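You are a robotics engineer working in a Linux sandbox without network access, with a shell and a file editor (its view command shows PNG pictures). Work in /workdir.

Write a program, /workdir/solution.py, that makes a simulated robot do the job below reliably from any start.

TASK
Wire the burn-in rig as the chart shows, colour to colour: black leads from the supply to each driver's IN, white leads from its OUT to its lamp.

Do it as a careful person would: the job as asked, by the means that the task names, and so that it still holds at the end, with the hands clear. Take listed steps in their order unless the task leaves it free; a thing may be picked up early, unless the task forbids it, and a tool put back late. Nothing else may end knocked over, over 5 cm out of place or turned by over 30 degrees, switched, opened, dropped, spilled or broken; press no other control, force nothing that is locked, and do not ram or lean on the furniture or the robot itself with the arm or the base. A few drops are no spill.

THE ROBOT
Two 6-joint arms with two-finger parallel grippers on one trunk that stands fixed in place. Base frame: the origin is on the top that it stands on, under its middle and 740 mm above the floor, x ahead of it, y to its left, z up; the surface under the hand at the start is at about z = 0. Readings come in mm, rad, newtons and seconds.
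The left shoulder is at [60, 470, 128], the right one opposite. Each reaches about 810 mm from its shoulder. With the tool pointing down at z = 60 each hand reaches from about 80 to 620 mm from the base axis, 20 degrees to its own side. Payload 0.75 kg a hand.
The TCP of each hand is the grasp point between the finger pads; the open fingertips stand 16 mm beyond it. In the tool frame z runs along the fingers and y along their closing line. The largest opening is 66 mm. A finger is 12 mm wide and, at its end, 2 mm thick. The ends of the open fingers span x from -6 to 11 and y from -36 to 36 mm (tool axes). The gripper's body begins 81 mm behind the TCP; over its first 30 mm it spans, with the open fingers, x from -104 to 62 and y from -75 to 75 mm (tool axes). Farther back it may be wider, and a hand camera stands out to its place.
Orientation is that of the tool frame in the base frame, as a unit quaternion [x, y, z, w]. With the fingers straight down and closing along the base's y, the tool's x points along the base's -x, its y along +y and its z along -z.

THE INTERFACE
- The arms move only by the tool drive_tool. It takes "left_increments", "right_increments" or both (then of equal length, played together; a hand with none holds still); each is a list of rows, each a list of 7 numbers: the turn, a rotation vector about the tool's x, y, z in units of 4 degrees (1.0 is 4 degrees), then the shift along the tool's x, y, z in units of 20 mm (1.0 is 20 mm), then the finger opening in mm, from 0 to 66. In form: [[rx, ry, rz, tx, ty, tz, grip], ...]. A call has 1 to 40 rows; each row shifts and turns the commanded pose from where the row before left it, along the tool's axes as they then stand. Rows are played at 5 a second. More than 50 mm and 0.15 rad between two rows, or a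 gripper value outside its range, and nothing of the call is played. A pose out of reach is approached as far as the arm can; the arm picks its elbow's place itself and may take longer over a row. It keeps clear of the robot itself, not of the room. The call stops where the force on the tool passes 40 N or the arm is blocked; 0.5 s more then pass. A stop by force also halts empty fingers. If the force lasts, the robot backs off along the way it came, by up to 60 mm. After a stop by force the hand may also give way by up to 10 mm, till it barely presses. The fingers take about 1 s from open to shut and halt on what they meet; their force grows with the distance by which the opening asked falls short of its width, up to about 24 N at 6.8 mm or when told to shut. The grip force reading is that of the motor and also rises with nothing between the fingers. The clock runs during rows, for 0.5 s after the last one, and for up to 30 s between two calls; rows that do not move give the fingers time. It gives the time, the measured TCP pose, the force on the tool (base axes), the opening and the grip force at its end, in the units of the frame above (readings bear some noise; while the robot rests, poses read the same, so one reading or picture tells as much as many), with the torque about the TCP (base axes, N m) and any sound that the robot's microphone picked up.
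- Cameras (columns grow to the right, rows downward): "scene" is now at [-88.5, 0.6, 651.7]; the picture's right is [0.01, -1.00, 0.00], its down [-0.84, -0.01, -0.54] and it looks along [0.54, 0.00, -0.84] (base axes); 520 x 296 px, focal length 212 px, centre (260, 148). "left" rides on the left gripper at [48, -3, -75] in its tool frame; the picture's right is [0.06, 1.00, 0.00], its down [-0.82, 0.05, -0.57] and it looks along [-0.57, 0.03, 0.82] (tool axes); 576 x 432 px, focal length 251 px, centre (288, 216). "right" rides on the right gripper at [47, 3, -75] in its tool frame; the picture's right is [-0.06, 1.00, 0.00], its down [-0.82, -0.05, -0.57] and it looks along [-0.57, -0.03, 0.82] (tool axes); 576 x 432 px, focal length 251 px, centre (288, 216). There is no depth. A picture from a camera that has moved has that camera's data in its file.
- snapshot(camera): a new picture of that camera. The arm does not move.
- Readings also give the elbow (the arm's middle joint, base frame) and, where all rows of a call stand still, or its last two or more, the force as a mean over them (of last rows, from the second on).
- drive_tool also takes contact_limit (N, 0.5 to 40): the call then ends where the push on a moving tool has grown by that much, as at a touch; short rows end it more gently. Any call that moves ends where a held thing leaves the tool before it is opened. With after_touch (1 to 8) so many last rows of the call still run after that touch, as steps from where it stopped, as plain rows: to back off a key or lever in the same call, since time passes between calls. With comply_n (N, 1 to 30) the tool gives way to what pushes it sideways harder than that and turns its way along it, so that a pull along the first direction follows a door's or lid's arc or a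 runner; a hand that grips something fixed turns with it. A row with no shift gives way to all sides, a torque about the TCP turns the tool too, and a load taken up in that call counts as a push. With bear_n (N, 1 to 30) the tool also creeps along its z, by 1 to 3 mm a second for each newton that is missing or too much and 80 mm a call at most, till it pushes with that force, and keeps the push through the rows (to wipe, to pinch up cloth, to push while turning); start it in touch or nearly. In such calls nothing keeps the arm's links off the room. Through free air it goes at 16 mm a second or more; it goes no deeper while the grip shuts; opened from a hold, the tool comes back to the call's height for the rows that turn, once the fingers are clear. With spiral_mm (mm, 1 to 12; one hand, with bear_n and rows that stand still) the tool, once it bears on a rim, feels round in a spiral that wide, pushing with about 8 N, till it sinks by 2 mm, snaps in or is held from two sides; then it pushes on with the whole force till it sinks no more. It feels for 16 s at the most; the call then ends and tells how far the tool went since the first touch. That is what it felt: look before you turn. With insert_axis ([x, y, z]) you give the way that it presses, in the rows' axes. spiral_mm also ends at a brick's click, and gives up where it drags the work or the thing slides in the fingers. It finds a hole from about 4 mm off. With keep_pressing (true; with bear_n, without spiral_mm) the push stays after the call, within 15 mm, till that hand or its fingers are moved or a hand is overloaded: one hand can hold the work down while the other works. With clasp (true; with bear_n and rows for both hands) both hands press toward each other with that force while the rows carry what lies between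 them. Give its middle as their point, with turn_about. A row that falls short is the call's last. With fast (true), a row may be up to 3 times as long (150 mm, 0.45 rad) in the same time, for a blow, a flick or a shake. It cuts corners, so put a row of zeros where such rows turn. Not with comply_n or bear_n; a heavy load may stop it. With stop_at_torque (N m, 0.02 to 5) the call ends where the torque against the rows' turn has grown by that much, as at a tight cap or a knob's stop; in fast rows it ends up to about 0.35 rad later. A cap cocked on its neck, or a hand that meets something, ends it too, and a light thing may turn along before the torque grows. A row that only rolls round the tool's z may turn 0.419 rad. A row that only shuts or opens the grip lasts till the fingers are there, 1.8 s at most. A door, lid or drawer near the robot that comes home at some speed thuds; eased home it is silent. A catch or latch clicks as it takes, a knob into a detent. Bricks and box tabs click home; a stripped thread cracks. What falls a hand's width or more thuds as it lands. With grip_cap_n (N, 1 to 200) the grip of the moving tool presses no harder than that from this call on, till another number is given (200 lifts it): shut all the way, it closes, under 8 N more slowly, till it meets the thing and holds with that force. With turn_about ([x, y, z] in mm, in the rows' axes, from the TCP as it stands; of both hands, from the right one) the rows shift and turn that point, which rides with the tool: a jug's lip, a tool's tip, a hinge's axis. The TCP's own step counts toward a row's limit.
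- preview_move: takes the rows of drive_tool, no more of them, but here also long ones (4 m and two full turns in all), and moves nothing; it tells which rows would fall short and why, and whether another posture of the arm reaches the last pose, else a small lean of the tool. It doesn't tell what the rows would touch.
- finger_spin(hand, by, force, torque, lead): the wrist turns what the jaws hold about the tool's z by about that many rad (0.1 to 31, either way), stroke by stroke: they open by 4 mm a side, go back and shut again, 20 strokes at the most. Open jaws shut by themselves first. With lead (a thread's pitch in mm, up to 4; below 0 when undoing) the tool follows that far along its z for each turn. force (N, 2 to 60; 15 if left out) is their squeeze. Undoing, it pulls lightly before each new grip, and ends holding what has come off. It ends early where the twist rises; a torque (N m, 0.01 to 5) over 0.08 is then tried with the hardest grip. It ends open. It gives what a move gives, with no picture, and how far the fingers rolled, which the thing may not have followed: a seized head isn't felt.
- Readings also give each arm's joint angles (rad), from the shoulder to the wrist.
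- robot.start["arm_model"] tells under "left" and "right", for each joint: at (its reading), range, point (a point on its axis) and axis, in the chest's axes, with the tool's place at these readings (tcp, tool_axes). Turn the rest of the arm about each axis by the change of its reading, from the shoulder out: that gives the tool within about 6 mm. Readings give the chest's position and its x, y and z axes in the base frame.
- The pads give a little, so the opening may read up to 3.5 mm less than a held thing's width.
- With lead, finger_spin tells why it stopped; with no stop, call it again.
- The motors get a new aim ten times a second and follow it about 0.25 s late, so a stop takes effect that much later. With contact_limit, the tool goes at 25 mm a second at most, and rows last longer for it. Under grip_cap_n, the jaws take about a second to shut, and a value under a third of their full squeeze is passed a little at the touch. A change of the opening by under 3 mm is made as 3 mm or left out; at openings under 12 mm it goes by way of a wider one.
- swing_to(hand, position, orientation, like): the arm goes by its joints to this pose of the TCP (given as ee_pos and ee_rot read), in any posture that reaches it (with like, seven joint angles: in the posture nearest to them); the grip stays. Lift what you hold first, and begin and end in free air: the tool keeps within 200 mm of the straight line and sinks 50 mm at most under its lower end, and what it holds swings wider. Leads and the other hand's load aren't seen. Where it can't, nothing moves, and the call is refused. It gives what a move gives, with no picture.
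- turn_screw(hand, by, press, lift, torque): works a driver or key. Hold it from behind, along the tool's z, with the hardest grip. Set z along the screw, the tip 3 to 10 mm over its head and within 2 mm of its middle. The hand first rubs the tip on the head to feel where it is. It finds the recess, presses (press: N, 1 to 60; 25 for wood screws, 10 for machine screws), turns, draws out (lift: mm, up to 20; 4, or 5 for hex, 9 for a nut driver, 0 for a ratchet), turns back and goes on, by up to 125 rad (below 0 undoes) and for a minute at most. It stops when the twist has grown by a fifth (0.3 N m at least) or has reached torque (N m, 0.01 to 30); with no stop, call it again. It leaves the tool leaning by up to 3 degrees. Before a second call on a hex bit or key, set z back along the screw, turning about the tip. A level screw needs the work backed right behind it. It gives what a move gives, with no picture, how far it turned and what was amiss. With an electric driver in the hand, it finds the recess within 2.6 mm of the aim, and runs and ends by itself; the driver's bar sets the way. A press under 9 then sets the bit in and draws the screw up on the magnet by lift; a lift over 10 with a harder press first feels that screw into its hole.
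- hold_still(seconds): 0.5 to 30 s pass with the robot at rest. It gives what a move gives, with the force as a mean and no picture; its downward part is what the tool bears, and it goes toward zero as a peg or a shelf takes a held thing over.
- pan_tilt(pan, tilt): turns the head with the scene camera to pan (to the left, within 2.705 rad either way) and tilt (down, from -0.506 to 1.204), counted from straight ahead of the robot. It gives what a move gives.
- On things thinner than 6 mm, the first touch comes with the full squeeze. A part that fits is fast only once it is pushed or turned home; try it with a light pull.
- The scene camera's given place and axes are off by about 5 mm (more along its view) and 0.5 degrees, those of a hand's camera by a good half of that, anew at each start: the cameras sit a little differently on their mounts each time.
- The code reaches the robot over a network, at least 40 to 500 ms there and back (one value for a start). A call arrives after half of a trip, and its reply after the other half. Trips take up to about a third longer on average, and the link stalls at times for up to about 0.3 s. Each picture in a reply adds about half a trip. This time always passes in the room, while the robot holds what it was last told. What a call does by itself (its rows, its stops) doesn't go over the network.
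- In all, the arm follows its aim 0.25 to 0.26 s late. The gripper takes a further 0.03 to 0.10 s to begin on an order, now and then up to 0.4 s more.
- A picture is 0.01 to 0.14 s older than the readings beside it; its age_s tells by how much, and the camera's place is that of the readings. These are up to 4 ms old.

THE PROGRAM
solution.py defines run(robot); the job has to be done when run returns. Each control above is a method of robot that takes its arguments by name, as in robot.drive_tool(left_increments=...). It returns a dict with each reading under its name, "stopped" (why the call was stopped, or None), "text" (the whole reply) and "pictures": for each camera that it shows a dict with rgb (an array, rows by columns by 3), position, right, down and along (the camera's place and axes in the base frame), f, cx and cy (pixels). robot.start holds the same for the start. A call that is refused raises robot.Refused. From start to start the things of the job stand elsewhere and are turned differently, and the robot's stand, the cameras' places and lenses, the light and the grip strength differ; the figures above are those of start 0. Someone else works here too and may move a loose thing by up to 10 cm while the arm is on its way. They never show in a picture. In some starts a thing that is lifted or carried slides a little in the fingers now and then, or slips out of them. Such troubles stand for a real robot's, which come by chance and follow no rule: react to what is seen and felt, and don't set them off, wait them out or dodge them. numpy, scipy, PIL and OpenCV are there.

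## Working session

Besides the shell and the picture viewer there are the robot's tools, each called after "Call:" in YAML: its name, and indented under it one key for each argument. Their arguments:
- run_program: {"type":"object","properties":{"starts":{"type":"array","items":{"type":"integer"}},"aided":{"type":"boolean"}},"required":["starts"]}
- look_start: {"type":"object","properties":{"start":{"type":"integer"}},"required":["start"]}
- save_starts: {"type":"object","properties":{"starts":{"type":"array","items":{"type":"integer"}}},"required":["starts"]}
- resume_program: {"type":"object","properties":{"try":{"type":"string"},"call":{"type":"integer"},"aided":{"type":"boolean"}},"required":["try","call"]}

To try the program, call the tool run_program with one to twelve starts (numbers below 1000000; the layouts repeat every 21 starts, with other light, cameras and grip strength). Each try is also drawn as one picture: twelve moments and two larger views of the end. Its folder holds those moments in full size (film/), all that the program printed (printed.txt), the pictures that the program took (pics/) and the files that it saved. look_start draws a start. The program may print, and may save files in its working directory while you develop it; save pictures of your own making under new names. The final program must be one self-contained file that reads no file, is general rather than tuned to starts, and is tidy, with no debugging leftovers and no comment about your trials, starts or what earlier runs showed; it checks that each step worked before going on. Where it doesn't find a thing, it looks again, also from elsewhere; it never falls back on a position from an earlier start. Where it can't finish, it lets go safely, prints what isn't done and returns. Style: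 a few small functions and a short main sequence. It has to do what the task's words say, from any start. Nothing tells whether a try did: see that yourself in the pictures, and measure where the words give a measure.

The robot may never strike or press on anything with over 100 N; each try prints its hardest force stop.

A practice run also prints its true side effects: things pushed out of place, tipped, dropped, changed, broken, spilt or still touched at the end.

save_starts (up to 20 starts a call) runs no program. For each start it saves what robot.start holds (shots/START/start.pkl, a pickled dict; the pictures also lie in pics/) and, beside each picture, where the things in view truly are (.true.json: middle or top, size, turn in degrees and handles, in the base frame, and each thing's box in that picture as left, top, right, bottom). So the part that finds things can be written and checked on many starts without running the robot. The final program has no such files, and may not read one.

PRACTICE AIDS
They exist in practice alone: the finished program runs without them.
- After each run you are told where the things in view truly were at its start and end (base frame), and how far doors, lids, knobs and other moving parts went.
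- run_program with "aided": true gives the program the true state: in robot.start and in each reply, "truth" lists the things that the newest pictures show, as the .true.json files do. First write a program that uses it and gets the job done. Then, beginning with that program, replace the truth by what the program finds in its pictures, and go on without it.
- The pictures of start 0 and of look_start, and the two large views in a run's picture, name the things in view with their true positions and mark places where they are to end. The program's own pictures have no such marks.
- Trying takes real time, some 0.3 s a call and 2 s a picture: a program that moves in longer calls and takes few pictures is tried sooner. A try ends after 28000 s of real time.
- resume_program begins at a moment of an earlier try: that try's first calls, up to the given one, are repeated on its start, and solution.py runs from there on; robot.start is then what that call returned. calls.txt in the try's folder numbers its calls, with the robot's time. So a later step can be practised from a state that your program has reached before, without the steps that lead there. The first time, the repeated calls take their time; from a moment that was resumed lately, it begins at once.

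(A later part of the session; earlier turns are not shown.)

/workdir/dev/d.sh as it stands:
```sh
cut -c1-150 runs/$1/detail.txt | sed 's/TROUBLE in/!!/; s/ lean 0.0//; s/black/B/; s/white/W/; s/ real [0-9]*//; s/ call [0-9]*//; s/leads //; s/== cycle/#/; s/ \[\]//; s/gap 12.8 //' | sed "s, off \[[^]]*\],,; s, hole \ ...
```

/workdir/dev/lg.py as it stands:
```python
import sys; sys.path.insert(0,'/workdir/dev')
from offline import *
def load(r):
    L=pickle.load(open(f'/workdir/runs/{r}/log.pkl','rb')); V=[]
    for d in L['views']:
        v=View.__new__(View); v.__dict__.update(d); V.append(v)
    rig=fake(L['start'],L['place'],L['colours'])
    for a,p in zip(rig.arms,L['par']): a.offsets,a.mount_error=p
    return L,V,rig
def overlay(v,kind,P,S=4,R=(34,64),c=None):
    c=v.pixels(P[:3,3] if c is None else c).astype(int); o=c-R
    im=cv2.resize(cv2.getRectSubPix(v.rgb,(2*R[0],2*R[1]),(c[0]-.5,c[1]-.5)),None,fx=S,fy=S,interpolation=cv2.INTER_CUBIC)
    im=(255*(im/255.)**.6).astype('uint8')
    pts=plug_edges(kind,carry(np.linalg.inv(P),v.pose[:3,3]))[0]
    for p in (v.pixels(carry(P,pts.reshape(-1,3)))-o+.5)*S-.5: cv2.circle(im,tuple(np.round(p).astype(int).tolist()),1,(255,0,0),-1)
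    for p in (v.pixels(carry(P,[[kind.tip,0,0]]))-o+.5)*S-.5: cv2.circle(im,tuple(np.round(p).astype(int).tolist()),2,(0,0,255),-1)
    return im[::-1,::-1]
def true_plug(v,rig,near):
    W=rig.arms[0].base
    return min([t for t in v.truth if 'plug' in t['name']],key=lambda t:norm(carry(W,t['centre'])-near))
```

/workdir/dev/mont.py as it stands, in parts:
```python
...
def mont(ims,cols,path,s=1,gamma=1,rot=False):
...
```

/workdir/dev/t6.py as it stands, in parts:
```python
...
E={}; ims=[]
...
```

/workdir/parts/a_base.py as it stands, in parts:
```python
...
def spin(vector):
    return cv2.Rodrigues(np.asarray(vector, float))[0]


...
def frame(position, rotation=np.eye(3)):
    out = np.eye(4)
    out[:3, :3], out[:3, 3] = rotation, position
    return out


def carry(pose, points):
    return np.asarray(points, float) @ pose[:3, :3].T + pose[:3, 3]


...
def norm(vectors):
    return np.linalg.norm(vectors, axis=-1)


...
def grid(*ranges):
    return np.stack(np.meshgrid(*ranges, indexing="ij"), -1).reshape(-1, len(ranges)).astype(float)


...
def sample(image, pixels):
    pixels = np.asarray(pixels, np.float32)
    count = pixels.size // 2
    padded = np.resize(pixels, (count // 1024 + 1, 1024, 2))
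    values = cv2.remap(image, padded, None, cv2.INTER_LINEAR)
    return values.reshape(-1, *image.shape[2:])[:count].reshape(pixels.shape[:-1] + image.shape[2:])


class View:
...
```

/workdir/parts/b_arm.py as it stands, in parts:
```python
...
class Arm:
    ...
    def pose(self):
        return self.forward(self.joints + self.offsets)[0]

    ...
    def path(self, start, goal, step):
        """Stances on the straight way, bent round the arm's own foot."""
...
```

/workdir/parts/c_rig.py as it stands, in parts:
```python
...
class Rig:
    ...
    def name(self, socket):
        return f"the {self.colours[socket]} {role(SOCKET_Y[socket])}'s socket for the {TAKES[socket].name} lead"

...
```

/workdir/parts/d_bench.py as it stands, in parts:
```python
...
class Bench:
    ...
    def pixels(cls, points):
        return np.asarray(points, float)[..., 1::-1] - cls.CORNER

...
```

View /workdir/dev/m0.png

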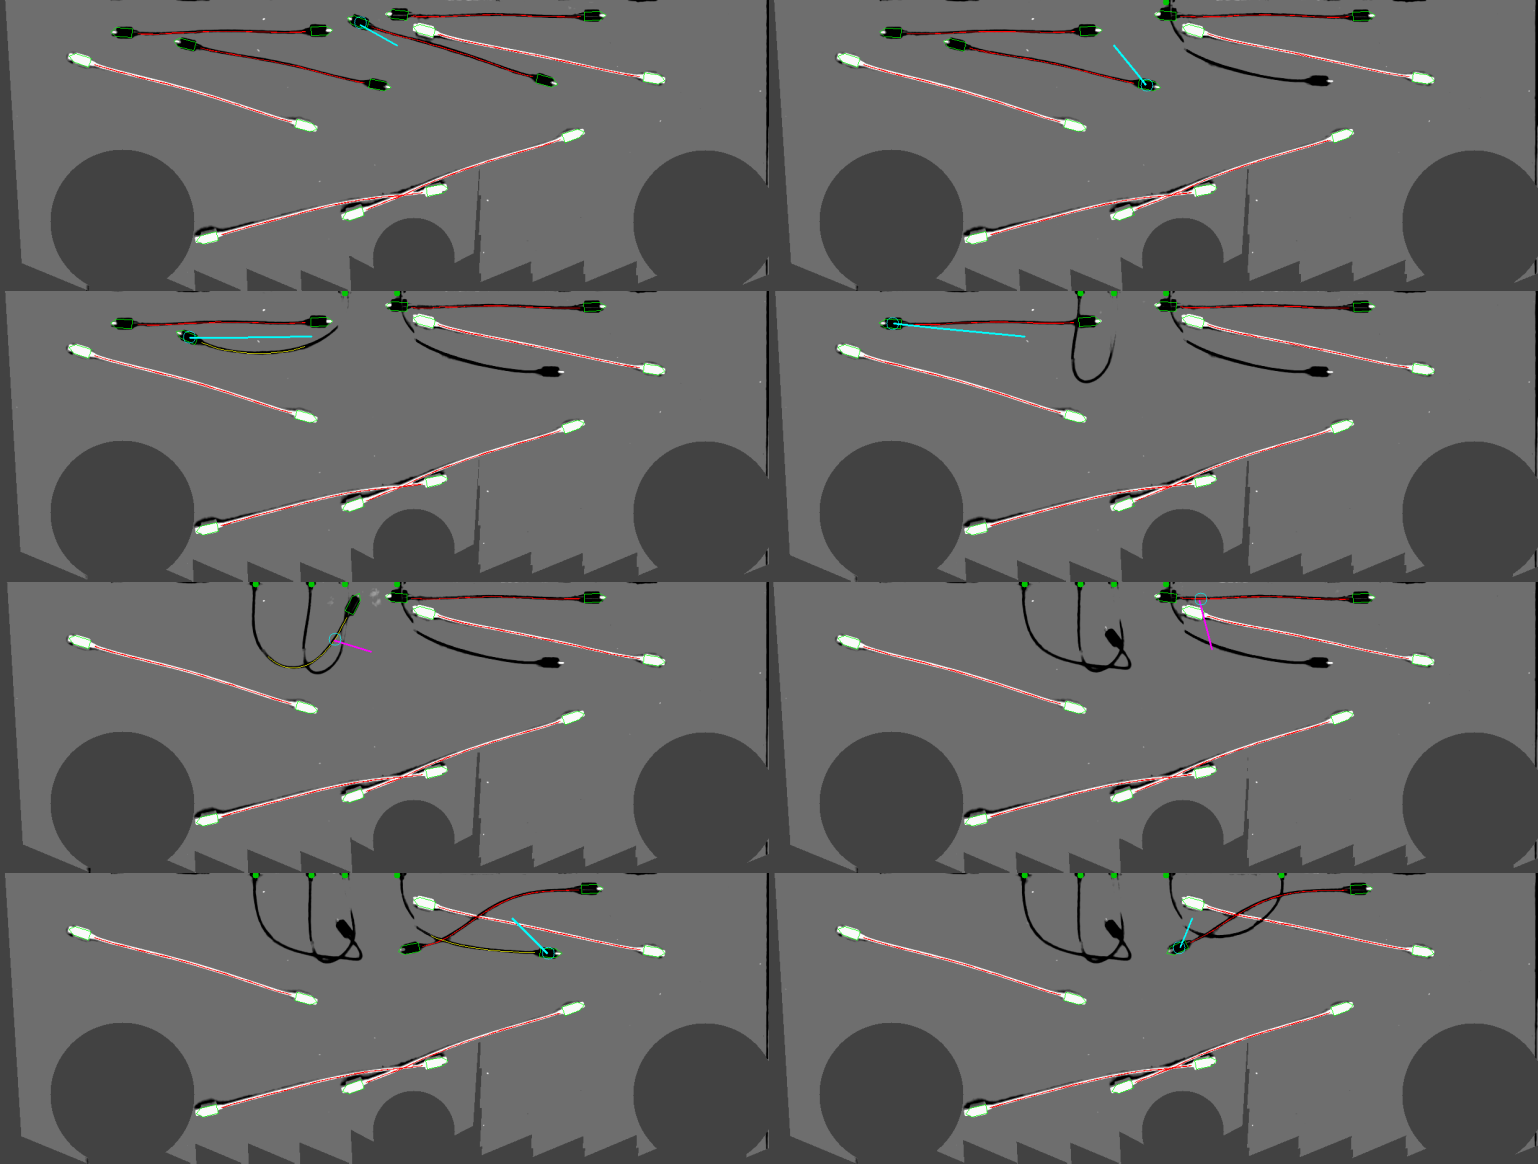

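```bash
cd /workdir; grep -n "cycle 8" -A 24 runs/018_start0/detail.txt | cut -c1-170; cat > dev/t.py <<'E'
from lg import *
L,V,rig=load('018_start0')
vs=[v for v in V if v.tag=='line_up' and v.cycle in(7,8,9,10)]
print([(v.cycle,v.n) for v in vs])
ims=[cv2.resize(v.rgb[60:400,130:450],None,fx=1.2,fy=1.2)[::-1,::-1] for v in vs[:12]]
ims=[(255*(i/255.)**.7).astype('uint8') for i in ims]
mont(ims,4,'dev/m0.png',1)
W=rig.arms[0].base
for v in vs:
    t=true_plug(v,rig,v.tool[:3,3]); print(v.cycle,v.n,carry(W,t['centre']),{k:t[k] for k in t if k not in('box','centre')})
E
python3 dev/t.py
```

```text
60:== cycle 8 filled 5 t 679.4 call 472 real 352
61-  leads black 2 []
62-  leads white 8 []
63-  job r black plug [-121.5  -41.9  113.8] lean 0.0 -> -63 [-75 -63   0   0]
64-   close [-0.4 -0.1 -5. ]
65-   held 13.1 off [-2.5  0.2 -2.6  0.  -0.2  0.3]
66-   in hand [-1.  -0.   8.4] -> [-2.5 -0.1  9.5] gap 13.1 hole [ 0.  -0.2  0.1]
67-   felt 3.3
68-   press False 5.6 [5.9, 7.9, 4.1]
69-   in hand [-2.5 -0.1  9.5] -> [-3.  -0.3 10.8] gap 13.1 hole [0.  0.1 0.1]
70-   felt 3.6
71-   press False 4.9 [8.3, 10.8, 4.4]
72-  TROUBLE in seat : the plug does not go into the yellow supply's socket for the black lead
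73-== cycle 9 filled 5 t 787.7 call 569 real 428
74-  leads black 2 []
75-  leads white 8 []
76-  job r black plug [-125.2  -38.3  104.3] lean 0.0 -> -63 [-75 -63   0   0]
77-   close [-0.7 -0.8 -7.2]
78-   held 13.1 off [ 0.3  0.3  1.  -0.1  0.2 -0.1]
79-   in hand [-1.7  0.  12. ] -> [-5.  -0.3 15.6] gap 13.1 hole [ 0.  -0.1  0. ]
80-   felt 5.5
81-   press False 8.5 [6.3, 9.7, 6.8]
82-   in hand [-5.  -0.3 15.6] -> [-5.  -0.6 16.7] gap 12.8 hole [ 0.  0. -0.]
83-   felt 6.1
84-   press False 7.5 [-6.5, -7.3, -3.0]
[(7, 132), (7, 133), (8, 149), (8, 150), (8, 151), (8, 152), (9, 168), (9, 169), (9, 170), (9, 171), (10, 187), (10, 188), (10, 189), (10, 190)]
7 132 [ -58.9 -207.5   34. ] {'name': 'round plug', 'size': [14.0, 12.0, 45.0], 'yaw': -90.0, 'tilt': 90, 'foot_top_z': [28.0, 40.0]}
7 133 [ -31.9 -204.5   38. ] {'name': 'round plug', 'size': [14.0, 12.0, 45.0], 'yaw': -90.0, 'tilt': 91, 'foot_top_z': [32.0, 44.0]}
8 149 [-57.8 -60.5  35. ] {'name': 'round plug', 'size': [14.0, 12.0, 45.0], 'yaw': -90.0, 'tilt': 80, 'foot_top_z': [25.0, 44.0]}
8 150 [-32.8 -60.5  36. ] {'name': 'round plug', 'size': [14.0, 12.0, 45.0], 'yaw': -90.0, 'tilt': 80, 'foot_top_z': [26.0, 46.0]}
8 151 [-60.8 -60.5  38. ] {'name': 'round plug', 'size': [14.0, 12.0, 45.0], 'yaw': -90.0, 'tilt': 76, 'foot_top_z': [27.0, 49.0]}
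8 152 [-32.8 -61.5  40. ] {'name': 'round plug', 'size': [14.0, 12.0, 45.0], 'yaw': -90.0, 'tilt': 77, 'foot_top_z': [29.0, 51.0]}
9 168 [-55.8 -58.5  43. ] {'name': 'round plug', 'size': [14.0, 12.0, 45.0], 'yaw': -90.0, 'tilt': 71, 'foot_top_z': [30.0, 56.0]}
9 169 [-31.8 -60.5  41. ] {'name': 'round plug', 'size': [14.0, 12.0, 45.0], 'yaw': -90.0, 'tilt': 71, 'foot_top_z': [28.0, 54.0]}
9 170 [-62.8 -60.5  39. ] {'name': 'round plug', 'size': [14.0, 12.0, 45.0], 'yaw': -90.0, 'tilt': 69, 'foot_top_z': [25.0, 52.0]}
9 171 [-36.8 -60.5  44. ] {'name': 'round plug', 'size': [14.0, 12.0, 45.0], 'yaw': -90.0, 'tilt': 69, 'foot_top_z': [30.0, 57.0]}
10 187 [-55.8 -59.5  43. ] {'name': 'round plug', 'size': [14.0, 12.0, 45.0], 'yaw': -90.0, 'tilt': 68, 'foot_top_z': [29.0, 57.0]}
10 188 [-32.8 -60.5  42. ] {'name': 'round plug', 'size': [14.0, 12.0, 45.0], 'yaw': -90.0, 'tilt': 68, 'foot_top_z': [28.0, 56.0]}
10 189 [-63.8 -61.5  44. ] {'name': 'round plug', 'size': [14.0, 12.0, 45.0], 'yaw': -91.0, 'tilt': 67, 'foot_top_z': [30.0, 59.0]}
10 190 [-37.8 -61.5  48. ] {'name': 'round plug', 'size': [14.0, 12.0, 45.0], 'yaw': -90.0, 'tilt': 67, 'foot_top_z': [34.0, 62.0]}
```

View /workdir/dev/m0.png

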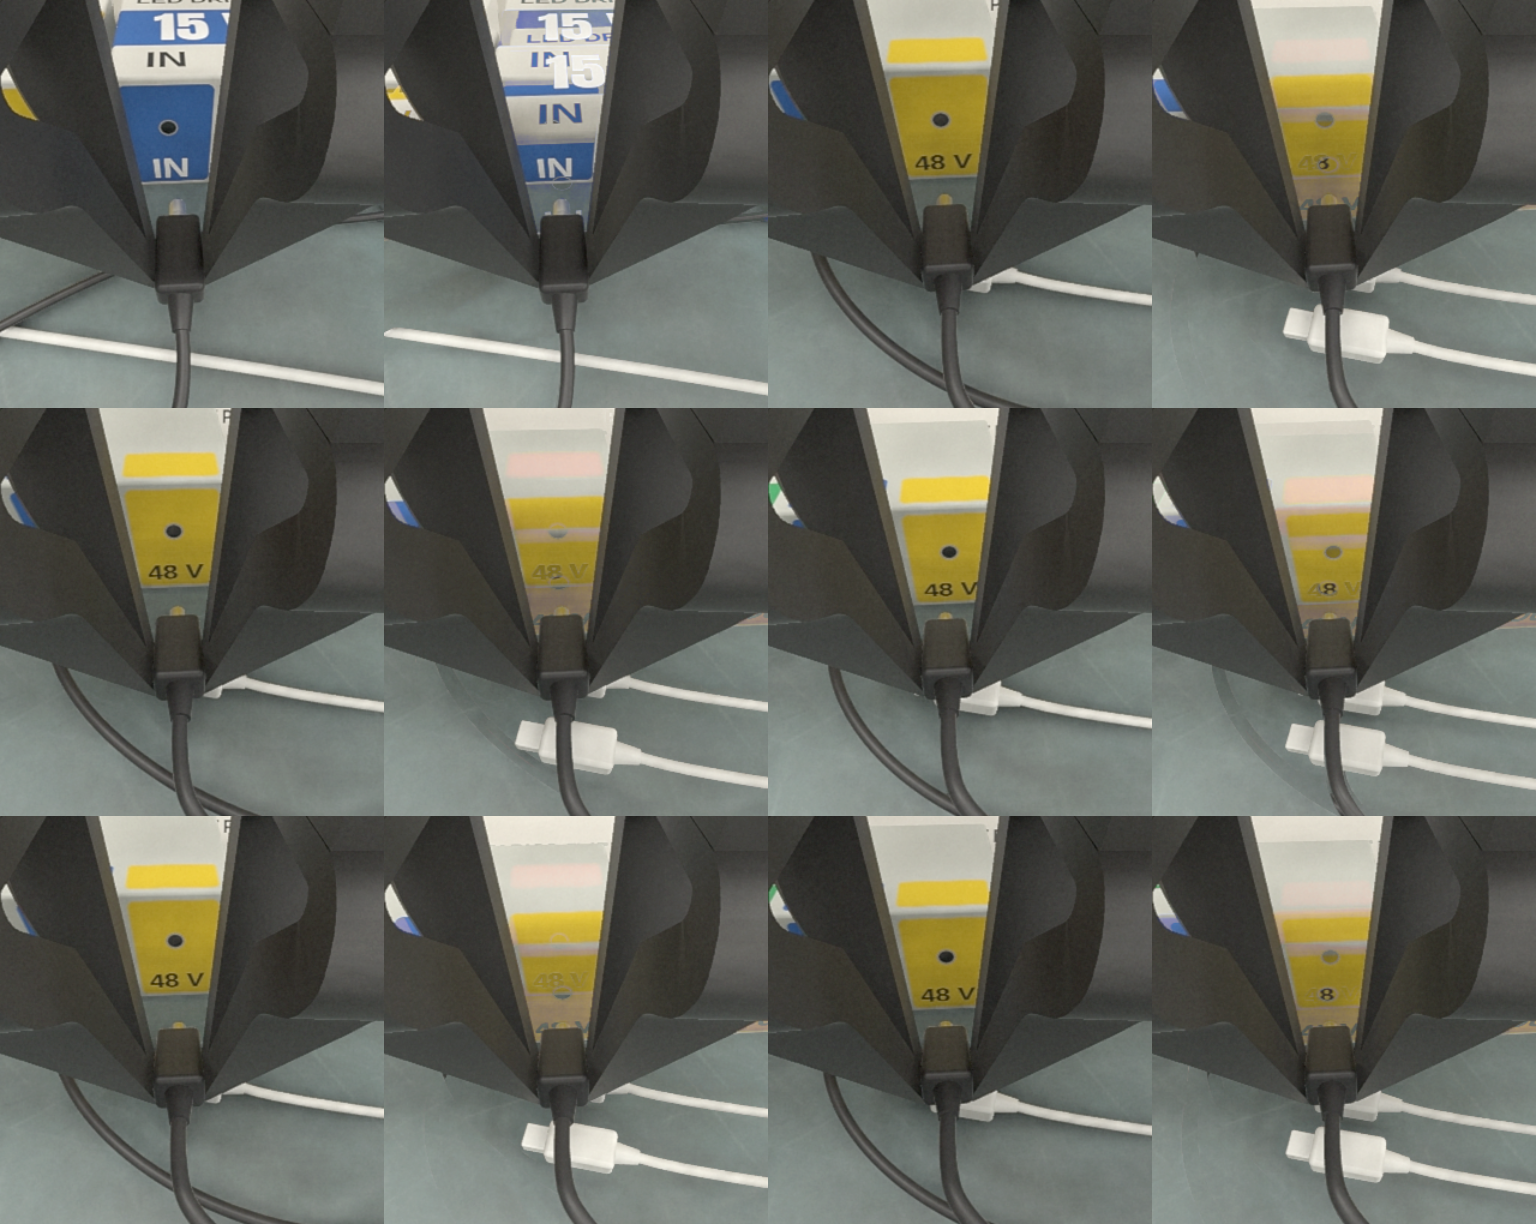

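```bash
cd /workdir; grep -n "cycle 26" -A 40 runs/018_start12/fine.txt | grep -v sweep | cut -c1-230 | head -40; sh dev/d.sh 018_start12 | sed 's/| close[^|]*//; s/in hand[^|]*//' | cut -c1-150
```

```text
1232:== cycle 26 filled 15 t 2590.4 call 1470 real 1118
1240-     2614.3 park l [-163.8  370.4  299.2   -0.3    0.1   -0.1] 65.9 [-4.0, 1.2, -6.5]  
1248-     2638.1 park r [-166.1 -469.9  298.7   -0.2   -0.2    0.2] 65.9 [-3.7, -1.1, -6.2]  
1249-  leads white 1 [403]
1250-  job l white plug [-302.5  229.8 -144. ] lean 0.0 -> 249 [-75 249   0   0]
1251-     2644.4 look_closely l [-301.5  230.3  100.8 -144.5   -0.1    0.3] 65.9 [0.4, 0.1, 4.8]  
1252-   close [2.  1.3 1.6]
1253-     2646.3 take_hold l [-298.8  232.4   91.4 -141.9    0.     0.1] 24.1 [-1.0, -0.1, 5.1]  
1254-     2648.2 take_hold l [-299.6  233.4   35.2 -142.7    0.1    0.3] 24.1 [1.1, -0.3, 4.9]  
1255-     2649.4 take_hold l [-299.   232.9   34.8 -142.5    0.2    0.3] 24.1 [-2.7, 6.7, -1.0]  
1256-     2651.6 take_hold l [-299.4  231.8   16.6 -142.    -0.1    0.1] 24.5 [1.0, 1.4, 16.2]  
1257-     2652.7 take_hold l [-299.1  231.9   16.7 -142.1    0.     0.1] 19.6 [-0.8, -0.2, -0.6]  stopped in row 1 (left hand): the force on the tool passed its limit at 40 N (the readings are from after the stop); the commanded p
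1258-  TROUBLE in drive : the left arm stopped: stopped in row 1 (left hand): the force on the tool passed its limit at 40 N (the readings are from after the stop); the commanded pose is now the measured one
1259-     2654.8 let_go l [-299.2  231.9   16.7 -142.1    0.     0.1] 23.6 [-1.0, -0.2, 0.0]  
1260-     2656.8 let_go l [-304.9  233.6  100.3 -141.9   -0.1    0.1] 23.6 [1.4, -0.2, -6.0]  
1261-     2662.1 park l [-163.6  371.5  296.1    0.3   -1.4   -0.4] 65.9 [-4.5, 2.0, -6.3]  
1262-     2663.1 anchor l [-163.5  371.6  296.1    0.3   -1.4   -0.4] 65.9 [0.3, 0.5, 2.8]  
1263-== cycle 27 filled 15 t 2663.1 call 1511 real 1142
1271-     2687.1 park l [-163.4  370.9  299.4    0.1   -0.3   -0. ] 65.9 [-4.5, 1.4, -6.3]  

# 1 filled 0 t 46.8 | B 8 | W 8
 job r B plug [ -62.5 -106.8 80. ] -> -63 [-75 -63 0 0] | held 12.9 | | felt 3.2 | press True 9.9
# 2 filled 1 t 109.2 | B 7 [-63] | W 8
 job r B plug [-135.5 -313.4 -93.2] -> -117 [ -75 -117 0 0] | held 12.9 | | felt 2.9 | press True 10.0
# 3 filled 2 t 229.8 | B 6 | W 8
 job l B plug [-145.5 10.3 103.1] -> -21 [-75 -21 0 0] | held 12.9 | | felt 0.9 | press True 9.4
# 4 filled 3 t 458.4 | B 5 [-21] | W 8
 job r B plug [ -50.1 -266.9 -58.8] lean 7.0 -> -207 [ -75 -207 0 0] | held 12.9 | | felt 2.8 | press True 10.0
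# 5 filled 4 t 482.7 | B 4 | W 8
 job l B cable [-18.2 31.6 -87. ] lean 22.0 -> shift [ -57.3 73.4 -117. 0. ] | held 2.7
# 6 filled 4 t 654.4 | B 5 | W 8
 job l B cable [-18.9 244.3 -84.7] lean 22.0 -> shift [-79.1 266.3 -84.7 0. ] | held 2.3
# 7 filled 4 t 729.5 | B 4 | W 8
 job l B plug [-82.2 310.4 91.5] -> 207 [-75 207 0 0] | held 12.9 | | felt 1.8 | press True 10.0
# 8 filled 5 t 837.1 | B 3 [207] | W 8
 job l B cable [-71.2 8.3 -58.4] -> shift [-110.2 10.1 -118.4 0. ] | held 2.1
# 9 filled 5 t 916.4 | B 3 [207] | W 8
 job l B plug [-133.9 -35. -87.6] -> 21 [-75 21 0 0] | held 12.9 | | felt 0.8 | press True 9.6
# 10 filled 6 t 1042.6 | B 2 | W 8
 job l B cable [-13.7 142.6 -84. ] lean 32.0 -> shift [-53.4 144.6 -99. 0. ] | held 2.9
# 11 filled 6 t 1122.2 | B 2 | W 8
 job l B plug [-59.3 100.8 -96.7] -> 63 [-75 63 0 0] | held 12.9 | | felt 0.7 | press True 9.5
# 12 filled 7 t 1244.4 | B 1 [63] | W 8
 job l B plug [-51.7 321. 69.3] -> 117 [-75 117 0 0] | held 12.9 | | felt 0.7 | press True 9.7
# 13 filled 8 t 1353.1 | W 8
 job r W plug [ -55.4 -426.7 -99.1] -> -403 [ -75 -403 0 0] | held 12.9 | | felt 1.7 | press True 9.0
# 14 filled 9 t 1377.2 | W 7 [-403]
 job r W plug [-197.5 -116. 105.5] -> -159 [ -75 -159 0 0] | held 12.9 | | felt 2.6 | press True 9.5
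# 15 filled 10 t 1489.8 | W 6
 job r W plug [-283.7 -348.5 -97.1] lean -14.0 -> -319 [ -75 -319 0 0] | held 14.6 | !! check_hold : the right hand holds 14.6 mm and not 14
# 16 filled 10 t 1601.7 | W 6
 job r W plug [-283.7 -348.7 -97.1] lean -14.0 -> -319 [ -75 -319 0 0] | held 14.6 | !! check_hold : the right hand holds 14.6 mm and not 14
# 17 filled 10 t 1672.8 | W 6
 job r W plug [-284.1 -348.6 -96.5] lean -14.0 -> -319 [ -75 -319 0 0] | held 14.4 | !! check_hold : the right hand holds 14.4 mm and not 14
# 18 filled 10 t 1743.7 | W 6
 job r W plug [-284.2 -348.3 -96.5] lean -14.0 -> -319 [ -75 -319 0 0] | held 14.6 | !! check_hold : the right hand holds 14.6 mm and not 14
# 19 filled 10 t 1817.0 | W 6
 job r W plug [-284.8 -348.5 -96.6] lean -14.0 -> -319 [ -75 -319 0 0] | held 12.9 | | felt 2.3 | press True 9.2
# 20 filled 11 t 1887.8 | W 5 [-319]
 job r W plug [-227. -46. 113.] -> -249 [ -75 -249 0 0] | held 12.9 | | felt 2.7 | press True 9.3
# 21 filled 12 t 2003.0 | W 4
 job l W plug [-220.8 468. 84. ] lean 22.0 -> shift [-161. 446. 84. 0.] | held 15.4
# 22 filled 12 t 2170.4 | W 4
 job l W plug [-161.3 443.8 83. ] -> 319 [-75 319 0 0] | held 13.1 | | felt 3.7 | press True 9.2
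# 23 filled 13 t 2269.2 | W 3 [319]
 job l W plug [-274.8 78.5 -122.9] -> 159 [-75 159 0 0] | held 12.9 | | felt 2.0 | press True 9.2
# 24 filled 14 t 2382.9 | W 2
 job l W plug [-303.8 -86. -86. ] lean -7.0 -> 403 [-75 403 0 0] | held 12.9 | | felt 1.7 | press True 9.1
# 25 filled 15 t 2511.2 | W 1 [403]
 job l W plug [-356.3 291.3 -7.3] lean 22.0 -> shift [-297.9 230.1 37.7 0. ] | held 12.9
# 26 filled 15 t 2590.4 | W 1 [403]
 job l W plug [-302.5 229.8 -144. ] -> 249 [-75 249 0 0] | !! drive : the left arm stopped: stopped in row 1 (left hand): the force on the tool passed
# 27 filled 15 t 2663.1 | W 1 [403]
 job l W plug [-303.1 229.8 -144. ] -> 249 [-75 249 0 0] | held 12.9 | | felt 1.6 | press True 9.0 |end
```

```bash
cd /workdir; cat > dev/t.py <<'E'
from lg import *
ims=[]
for r,cs in (('018_start0',(1,2,3,4,8,9,11)),('018_start12',(1,3,7,13,14,22,23)),('018_start3',(1,2))):
    L,V,rig=load(r)
    for c in cs:
        vs=[v for v in V if v.tag=='line_up' and v.cycle==c]
        if not vs: continue
        v=vs[0]; t=true_plug(v,rig,v.tool[:3,3])
        p=v.pixels(carry(v.tool,[0,0,11]))
        im=cv2.resize(cv2.getRectSubPix(v.rgb,(60,130),(p[0],p[1]-4)),None,fx=3.2,fy=3.2,interpolation=cv2.INTER_CUBIC)[::-1,::-1]
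        im=(255*(im/255.)**.65).astype('uint8').copy(); cv2.putText(im,str(t['tilt']),(5,25),0,.8,(255,0,0),2); ims.append(im)
mont(ims,8,'dev/m0.png',1)
E
python3 dev/t.py
```

```text
(no output)
```

View /workdir/dev/m0.png

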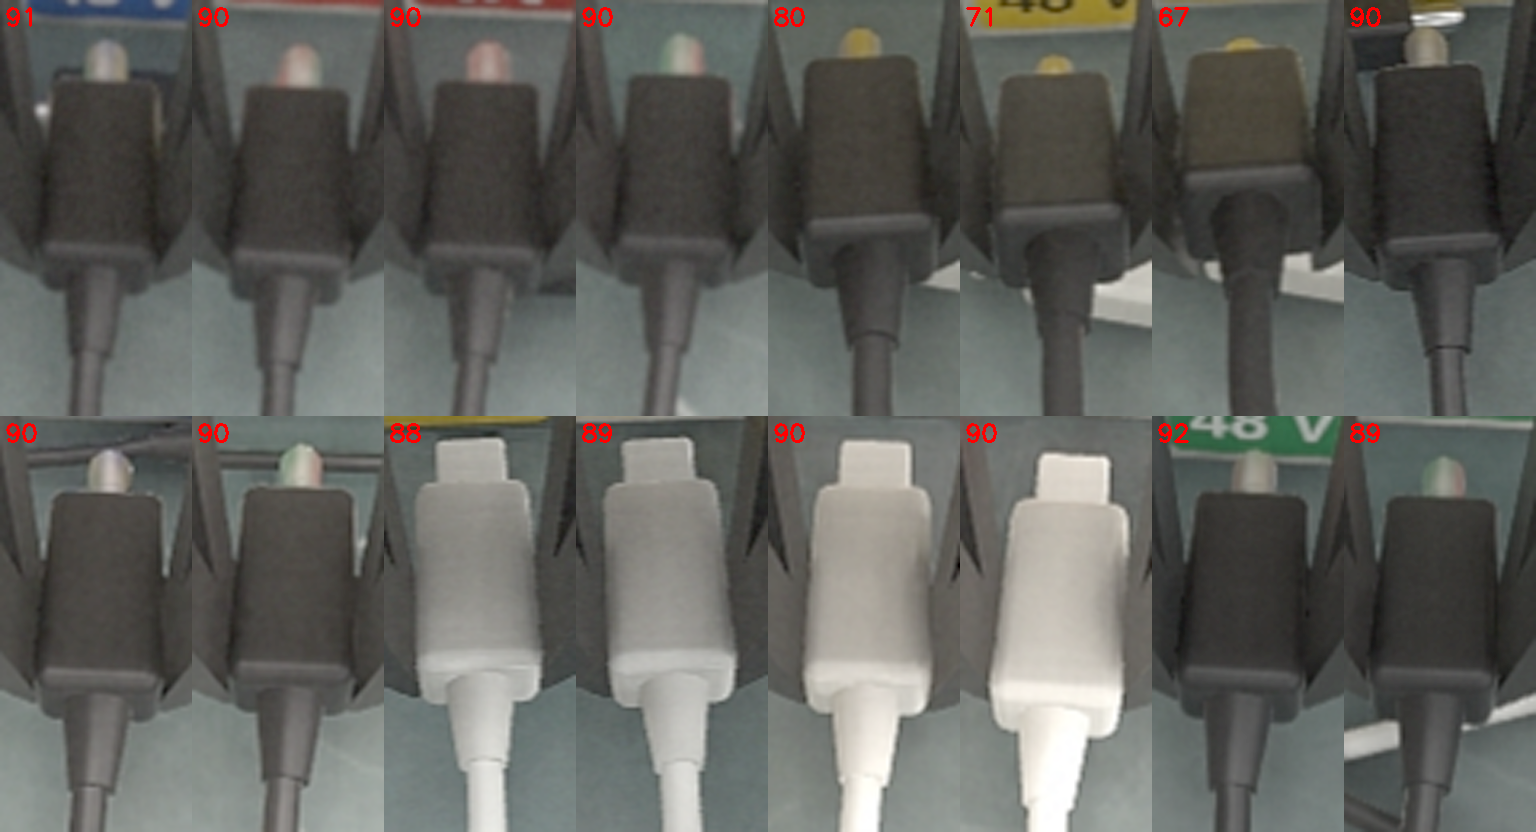

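```bash
cd /workdir; cat dev/t6.py; cat > parts/e_fit.py <<'E'


# A plug from close by

def plug_edges(kind, lens):
    """Short stretches of a plug's edges as seen from a lens above it: their points, and the way to the darker side."""
    length, width, height = OUTLINE
    along, dark = np.linspace(-1, 1, 6), kind.shade
    front, back = (-height if way * lens[0] > length else height for way in (1, -1))
    edges = []
    for side in (-1, 1):
        flank = (height - 1) * (-1 if side * lens[1] > width else 1)
        edges += [(grid(x + 2 * along, [side * width], [flank]), (0, side * dark, 0)) for x in (-7, 0, 8.5)]
        edges += [(grid([-length], side * (4.6 + 0.5 * along), [back]), (-dark, 0, 0))]
        if back < 0:
            edges += [(grid([1 - length], side * (3 + 2 * along), [height + 0.4]), (1, 0, 0))]
        if kind is BLACK:
            edges += [(grid([length], side * (4.4 + 0.8 * along), [front]), (-1, 0, 0))] * 2
            edges += [(grid([kind.tip - 0.7], side * (0.5 + 0.5 * along), [1.5]), (1, 0, 0))]
        else:
            edges += [(grid([length - 0.4], side * (5.6 + 0.3 * along), [front]), (1, 0, 0)),
                      (grid([kind.tip - 0.2], side * (2 + 1.5 * along), [front / 2]), (1, 0, 0)),
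                      (grid(19.5 + 1.2 * along, [side * 4.7], [flank * 0.6]), (0, side, 0))]
    return (np.array(part, float) for part in zip(*edges))


def fit_plug(view, pictures, kind, pose, spans, axis):
    """Moves a plug's pose within spans (x, y, z, turn about the axis) till its edges lie on those in the pictures."""
    points, darker = plug_edges(kind, carry(np.linalg.inv(pose), view.pose[:3, 3]))
    images = [cv2.GaussianBlur(np.float32(rgb), (0, 0), 0.7) / np.median(rgb) for rgb in pictures]
    best = np.zeros(4)
    for fine in (0.6, 0.15):
        steps = fine * np.array([1, 1, 1.5, 5])
        tries = best + grid(*[np.arange(-(span // step), span // step + 1) * step for span, step in zip(spans, steps)])
        turns = Rotation.from_rotvec(tries[:, 3:] * axis, degrees=True).as_matrix()
        pairs = np.stack([points + way * (0.25 + fine) * darker[:, None] for way in (-1, 1)])
        pixels = view.pixels(carry(pose, pairs.reshape(-1, 3) @ turns.transpose(0, 2, 1) + tries[:, None, :3]))
        rises = [-np.diff(sample(image, pixels).reshape(-1, *pairs.shape).mean(3), axis=1)[:, 0] for image in images]
        scores = np.log1p(np.max([rise.mean(2).clip(0) + rise.std(2) for rise in rises], 0) / 0.1).mean(1)
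        scores -= np.log1p((tries / [3, 3, 1, 4]) ** 2) @ [0.02, 0, 0.02, 0.02] + 0.04 * np.clip(tries[:, 2] - 2, 0, None)
        best, spans = tries[scores.argmax()], np.minimum(spans, 1.6 * steps)
    return pose @ frame(best[:3], spin(np.radians(best[3]) * np.array(axis)))
E
cat > dev/t7.py <<'E'
from lg import *
import re,os
def cases():
    if os.path.exists('/tmp/cases.pkl'): return pickle.load(open('/tmp/cases.pkl','rb'))
    out=[]
    for r in sys.argv[1:]:
        L,V,rig=load(r); txt=open(f'runs/{r}/detail.txt').read()
        pri=[np.array(m.split(),float) for m in re.findall(r'in hand \[([^]]*)\]',txt)]
        vs=[v for v in V if v.tag=='line_up']; print(r,len(vs),len(pri))
        if len(vs)!=2*len(pri): continue
        last=None
        for k,p in enumerate(pri):
            a,b=vs[2*k:2*k+2]
            if a.cycle==last: p=p0
            last,p0=a.cycle,p
            if not b.truth: continue
            t=true_plug(b,rig,b.tool[:3,3]); out.append((r,a.cycle,a.__dict__,b.__dict__,p,t,carry(rig.arms[0].base,t['centre'])))
    pickle.dump(out,open('/tmp/cases.pkl','wb')); return out
ims=[];E=[]
for r,c,a,b,p,t,cen in cases():
    v=View.__new__(View); v.__dict__.update(b); kind=BLACK if 'round' in t['name'] else WHITE
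    t0=time.time(); P=fit_plug(v,[v.rgb,a['rgb']],kind,v.tool@frame(p,DOWN),(6,2,6,27),(0,1,0))
    tilt=90+np.degrees(np.arcsin(P[2,0])); e=P[:3,3]-cen
    E.append([*e,tilt-t['tilt']]); print(r[4:],c,kind.name[0],t['tilt'],'%.0f'%(tilt-t['tilt']),e,'%.1f'%(time.time()-t0),end=' | ' if len(E)%2 else '\n')
print(np.mean(E,0),np.std(E,0))
E
python3 dev/t7.py 018_start0 018_start12 018_start3 017_start3
```

```text
from lg import *
def cases():
    for r in ('011_start0','012_start1','012_start3'):
        L=pickle.load(open(f'runs/{r}/log.pkl','rb')); V,W=conv(L,'')
        for v in V:
            if v.tag in('front','near','touch'): yield r+'l',v,v.plug,np.sign(L['rig'].place[1])
    for r in sys.argv[1:]:
        L,V,rig=load(r)
        for v in V:
            if v.tag=='seat': yield r+v.side[0],v,true_plug(v,rig,v.tool[:3,3]),np.sign(L['place'][1])
E={}; ims=[]
for r,v,t,sg in cases():
    kind=BLACK if 'round' in t['name'] else WHITE; I=np.linalg.inv(v.tool)
    ax=axes_of(t['yaw']+90,t['tilt']-90)[:,0]; true=carry(I,np.array(t['centre'])-[420,50*sg,0]+ax*kind.tip)
    F,s=fit_plug(v,kind,v.tool@frame([-1,0,12],DOWN),(8,2.5,7,0))
    E.setdefault((r,kind.name),[]).append(np.r_[carry(I,carry(F,[kind.tip,0,0]))-true,true[2],s])
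    e=E[r,kind.name][-1]
    if norm(e[:3])>1.8: print(r,e); ims.append(overlay(v,kind,F,c=carry(v.tool,[-4,0,11])))
if ims: mont(ims[:7],7,'dev/m0.png')
np.set_printoptions(precision=2)
for k,e in E.items(): print(k,len(e),np.mean(e,0),np.std(e,0),np.abs(e).max(0)[:3])
018_start0 28 14
018_start12 32 16
018_start3 16 8
017_start3 0 14
start0 1 b 91 -1 [-1.3 -2.   0.3] 2.5 | start0 2 b 90 -1 [-0.9 -2.3 -0.2] 2.4
start0 3 b 90 -1 [-0.9 -2.2 -0.5] 2.6 | start0 4 b 90 0 [-0.2 -2.2 -0.7] 2.5
start0 7 b 91 -1 [-0.8 -2.  -0.1] 2.7 | start0 8 b 80 2 [ 0.7 -2.6 -2.5] 3.4
start0 8 b 77 1 [ 0.2 -2.  -1.8] 2.8 | start0 9 b 71 47 [-0.8 -2.9 -3.1] 3.1
start0 9 b 69 3 [ 1.2 -1.9 -3.1] 3.2 | start0 10 b 68 48 [ 1.5 -2.6 -7.2] 3.1
start0 10 b 67 3 [ 1.9 -2.  -3.6] 3.2 | start0 11 b 67 3 [ 1.2 -2.7 -3.4] 3.0
start0 12 b 70 48 [ 0.8 -1.8 -5.4] 3.2 | start0 12 b 61 4 [ 2.7 -2.5 -5.4] 3.1
start12 1 b 90 12 [-6.1 -0.4  0.2] 3.5 | start12 2 b 89 -0 [-5.5 -1.3 -0.6] 2.9
start12 3 b 90 -0 [-5.6 -0.8 -0.3] 2.5 | start12 4 b 90 -1 [-5.1 -1.5  0.4] 2.3
start12 7 b 90 1 [-5.7 -0.2 -0.7] 2.4 | start12 9 b 89 -1 [-5.8 -0.7 -0.4] 2.3
start12 11 b 91 -0 [-5.6 -0.9 -0.2] 3.2 | start12 12 b 91 -1 [-5.5 -1.3  0.7] 3.2
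start12 13 b 88 16 [ -19.8 -195.3    2.4] 2.4 | start12 14 b 89 11 [-20.5 -40.7   5. ] 2.4
start12 19 b 89 4 [ -23.3 -111.     0.4] 2.2 | start12 20 b 89 0 [-19.  -42.9   1.9] 2.2
start12 22 w 90 -0 [-5.9 -0.4  0.4] 2.5 | start12 23 w 90 -1 [-6.1 -0.6  1.3] 2.8
start12 24 w 90 -0 [-27.6  80.9  -1.1] 2.3 | start12 27 b 90 1 [-28.1  41.7  -0.7] 2.9
start3 1 b 92 -1 [-6.2  3.4 -0.1] 2.3 | start3 2 b 90 -0 [-6.4  3.2 -0.3] 2.3
start3 3 b 89 1 [-5.6  3.1  0.1] 2.2 | start3 4 b 89 0 [-4.1  2.7  1.1] 2.3
start3 5 b 89 2 [-5.1  4.3 -0.6] 2.6 | start3 8 b 89 0 [-6.5  3.  -0. ] 2.4
start3 14 w 90 -1 [184.6  13.3  30.3] 2.2 | start3 19 b 90 22 [-19.9 138.2   1.1] 2.2
[-1.5 -3.6  0.1  5.8] [31.7 46.2  5.4 13.2]
```

```bash
cd /workdir; cat > dev/t7.py <<'E'
from lg import *
import re,os
def cases():
    out=[]
    for r in sys.argv[1:]:
        f=f'/tmp/cases_{r}.pkl'
        if os.path.exists(f): out+=pickle.load(open(f,'rb')); continue
        L,V,rig=load(r); txt=open(f'runs/{r}/detail.txt').read(); own=[]
        pri=[]; 
        for line in txt.split('\n'):
            if line.startswith('  job'): kind=line.split()[2]
            m=re.search(r'in hand \[([^]]*)\]',line)
            if m: pri.append((np.array(m.group(1).split(),float),kind))
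        vs=[v for v in V if v.tag=='line_up']
        if len(vs)!=2*len(pri): print(r,'skipped'); continue
        last=None
        for k,(p,kind) in enumerate(pri):
            a,b=vs[2*k:2*k+2]
            if a.cycle==last: p=p0
            last,p0=a.cycle,p
            t=true_plug(b,rig,b.tool[:3,3]) if b.truth else None
            cen=carry(rig.arms[0].base,t['centre']) if t else np.zeros(3)
            if norm(cen-b.tool[:3,3])>25: t=None
            own.append((r,a.cycle,a.__dict__,b.__dict__,p,kind,t,cen))
        pickle.dump(own,open(f,'wb')); out+=own
    return out
ims=[];E=[]
for r,c,a,b,p,kind,t,cen in cases():
    v=View.__new__(View); v.__dict__.update(b); kind=BLACK if kind=='black' else WHITE
    P=fit_plug(v,[v.rgb,a['rgb']],kind,v.tool@frame(p,DOWN),(6,2,6,27),(0,1,0))
    tilt=90+np.degrees(np.arcsin(P[2,0])); true=t['tilt'] if t else 90; e=(P[2,3]-cen[2]) if t else 0
    print(r[9:],c,kind.name[0],true if t else '?','%.0f %.1f'%(tilt-true,e),end=' | ')
    if abs(tilt-true)>2.5 or abs(e)>2: v.rgb=a['rgb']; ims.append(overlay(v,kind,P,S=3,R=(32,66),c=carry(v.tool,[-2,0,11])))
if ims: mont(ims[:16],8,'dev/m0.png')
E
python3 dev/t7.py 018_start0 018_start12 018_start3
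```

```text
0 1 b 91 -1 0.3 | 0 2 b 90 -1 -0.2 | 0 3 b 90 -1 -0.5 | 0 4 b 90 0 -0.7 | 0 7 b 91 -1 -0.1 | 0 8 b 80 2 -2.5 | Traceback (most recent call last):
  File "/workdir/dev/t7.py", line 33, in <module>
    if abs(tilt-true)>2.5 or abs(e)>2: v.rgb=a['rgb']; ims.append(overlay(v,kind,P,S=3,R=(32,66),c=carry(v.tool,[-2,0,11])))
                                                                  ~~~~~~~^^^^^^^^^^^^^^^^^^^^^^^^^^^^^^^^^^^^^^^^^^^^^^^^^^
  File "/workdir/dev/lg.py", line 14, in overlay
    pts=plug_edges(kind,carry(np.linalg.inv(P),v.pose[:3,3]))[0]
        ~~~~~~~~~~~~~~~~~~~~~~~~~~~~~~~~~~~~~~~~~~~~~~~~~~~~~^^^
TypeError: 'generator' object is not subscriptable
```

View /workdir/dev/m0.png

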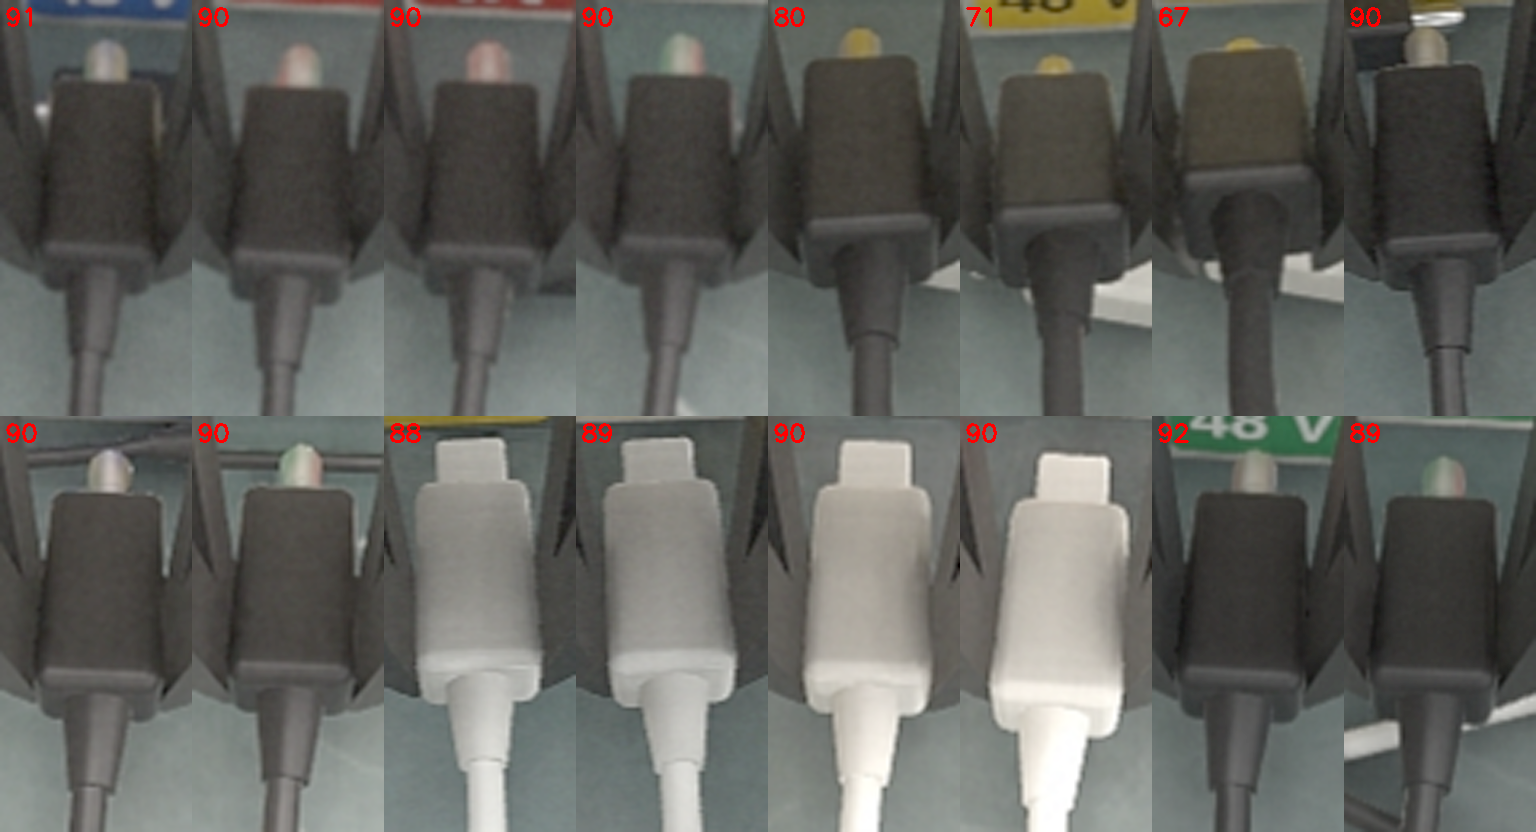

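```bash
cd /workdir; sed -i 's/pts=plug_edges(kind,carry(np.linalg.inv(P),v.pose\[:3,3\]))\[0\]/pts,_=plug_edges(kind,carry(np.linalg.inv(P),v.pose[:3,3]))/' dev/lg.py; python3 dev/t7.py 018_start0 018_start12 018_start3
```

```text
0 1 b 91 -1 0.3 | 0 2 b 90 -1 -0.2 | 0 3 b 90 -1 -0.5 | 0 4 b 90 0 -0.7 | 0 7 b 91 -1 -0.1 | 0 8 b 80 2 -2.5 | 0 8 b 77 1 -1.8 | 0 9 b 71 47 -3.1 | 0 9 b 69 3 -3.1 | 0 10 b 68 48 -7.2 | 0 10 b 67 3 -3.6 | 0 11 b 67 3 -3.4 | 0 12 b 70 48 -5.4 | 0 12 b 61 4 -5.4 | 12 1 b 90 12 0.2 | 12 2 b 89 -0 -0.6 | 12 3 b 90 -0 -0.3 | 12 4 b 90 -1 0.4 | 12 7 b 90 1 -0.7 | 12 9 b 89 -1 -0.4 | 12 11 b 91 -0 -0.2 | 12 12 b 91 -1 0.7 | 12 13 w ? -0 0.0 | 12 14 w ? -0 0.0 | 12 19 w ? 0 0.0 | 12 20 w ? -1 0.0 | 12 22 w 90 -0 0.4 | 12 23 w 90 -1 1.3 | 12 24 w ? -0 0.0 | 12 27 w ? -1 0.0 | 3 1 b 92 -1 -0.1 | 3 2 b 90 -0 -0.3 | 3 3 b 89 1 0.1 | 3 4 b 89 0 1.1 | 3 5 b 89 2 -0.6 | 3 8 b 89 0 -0.0 | 3 14 w ? -1 0.0 | 3 19 w ? -0 0.0 | 
```

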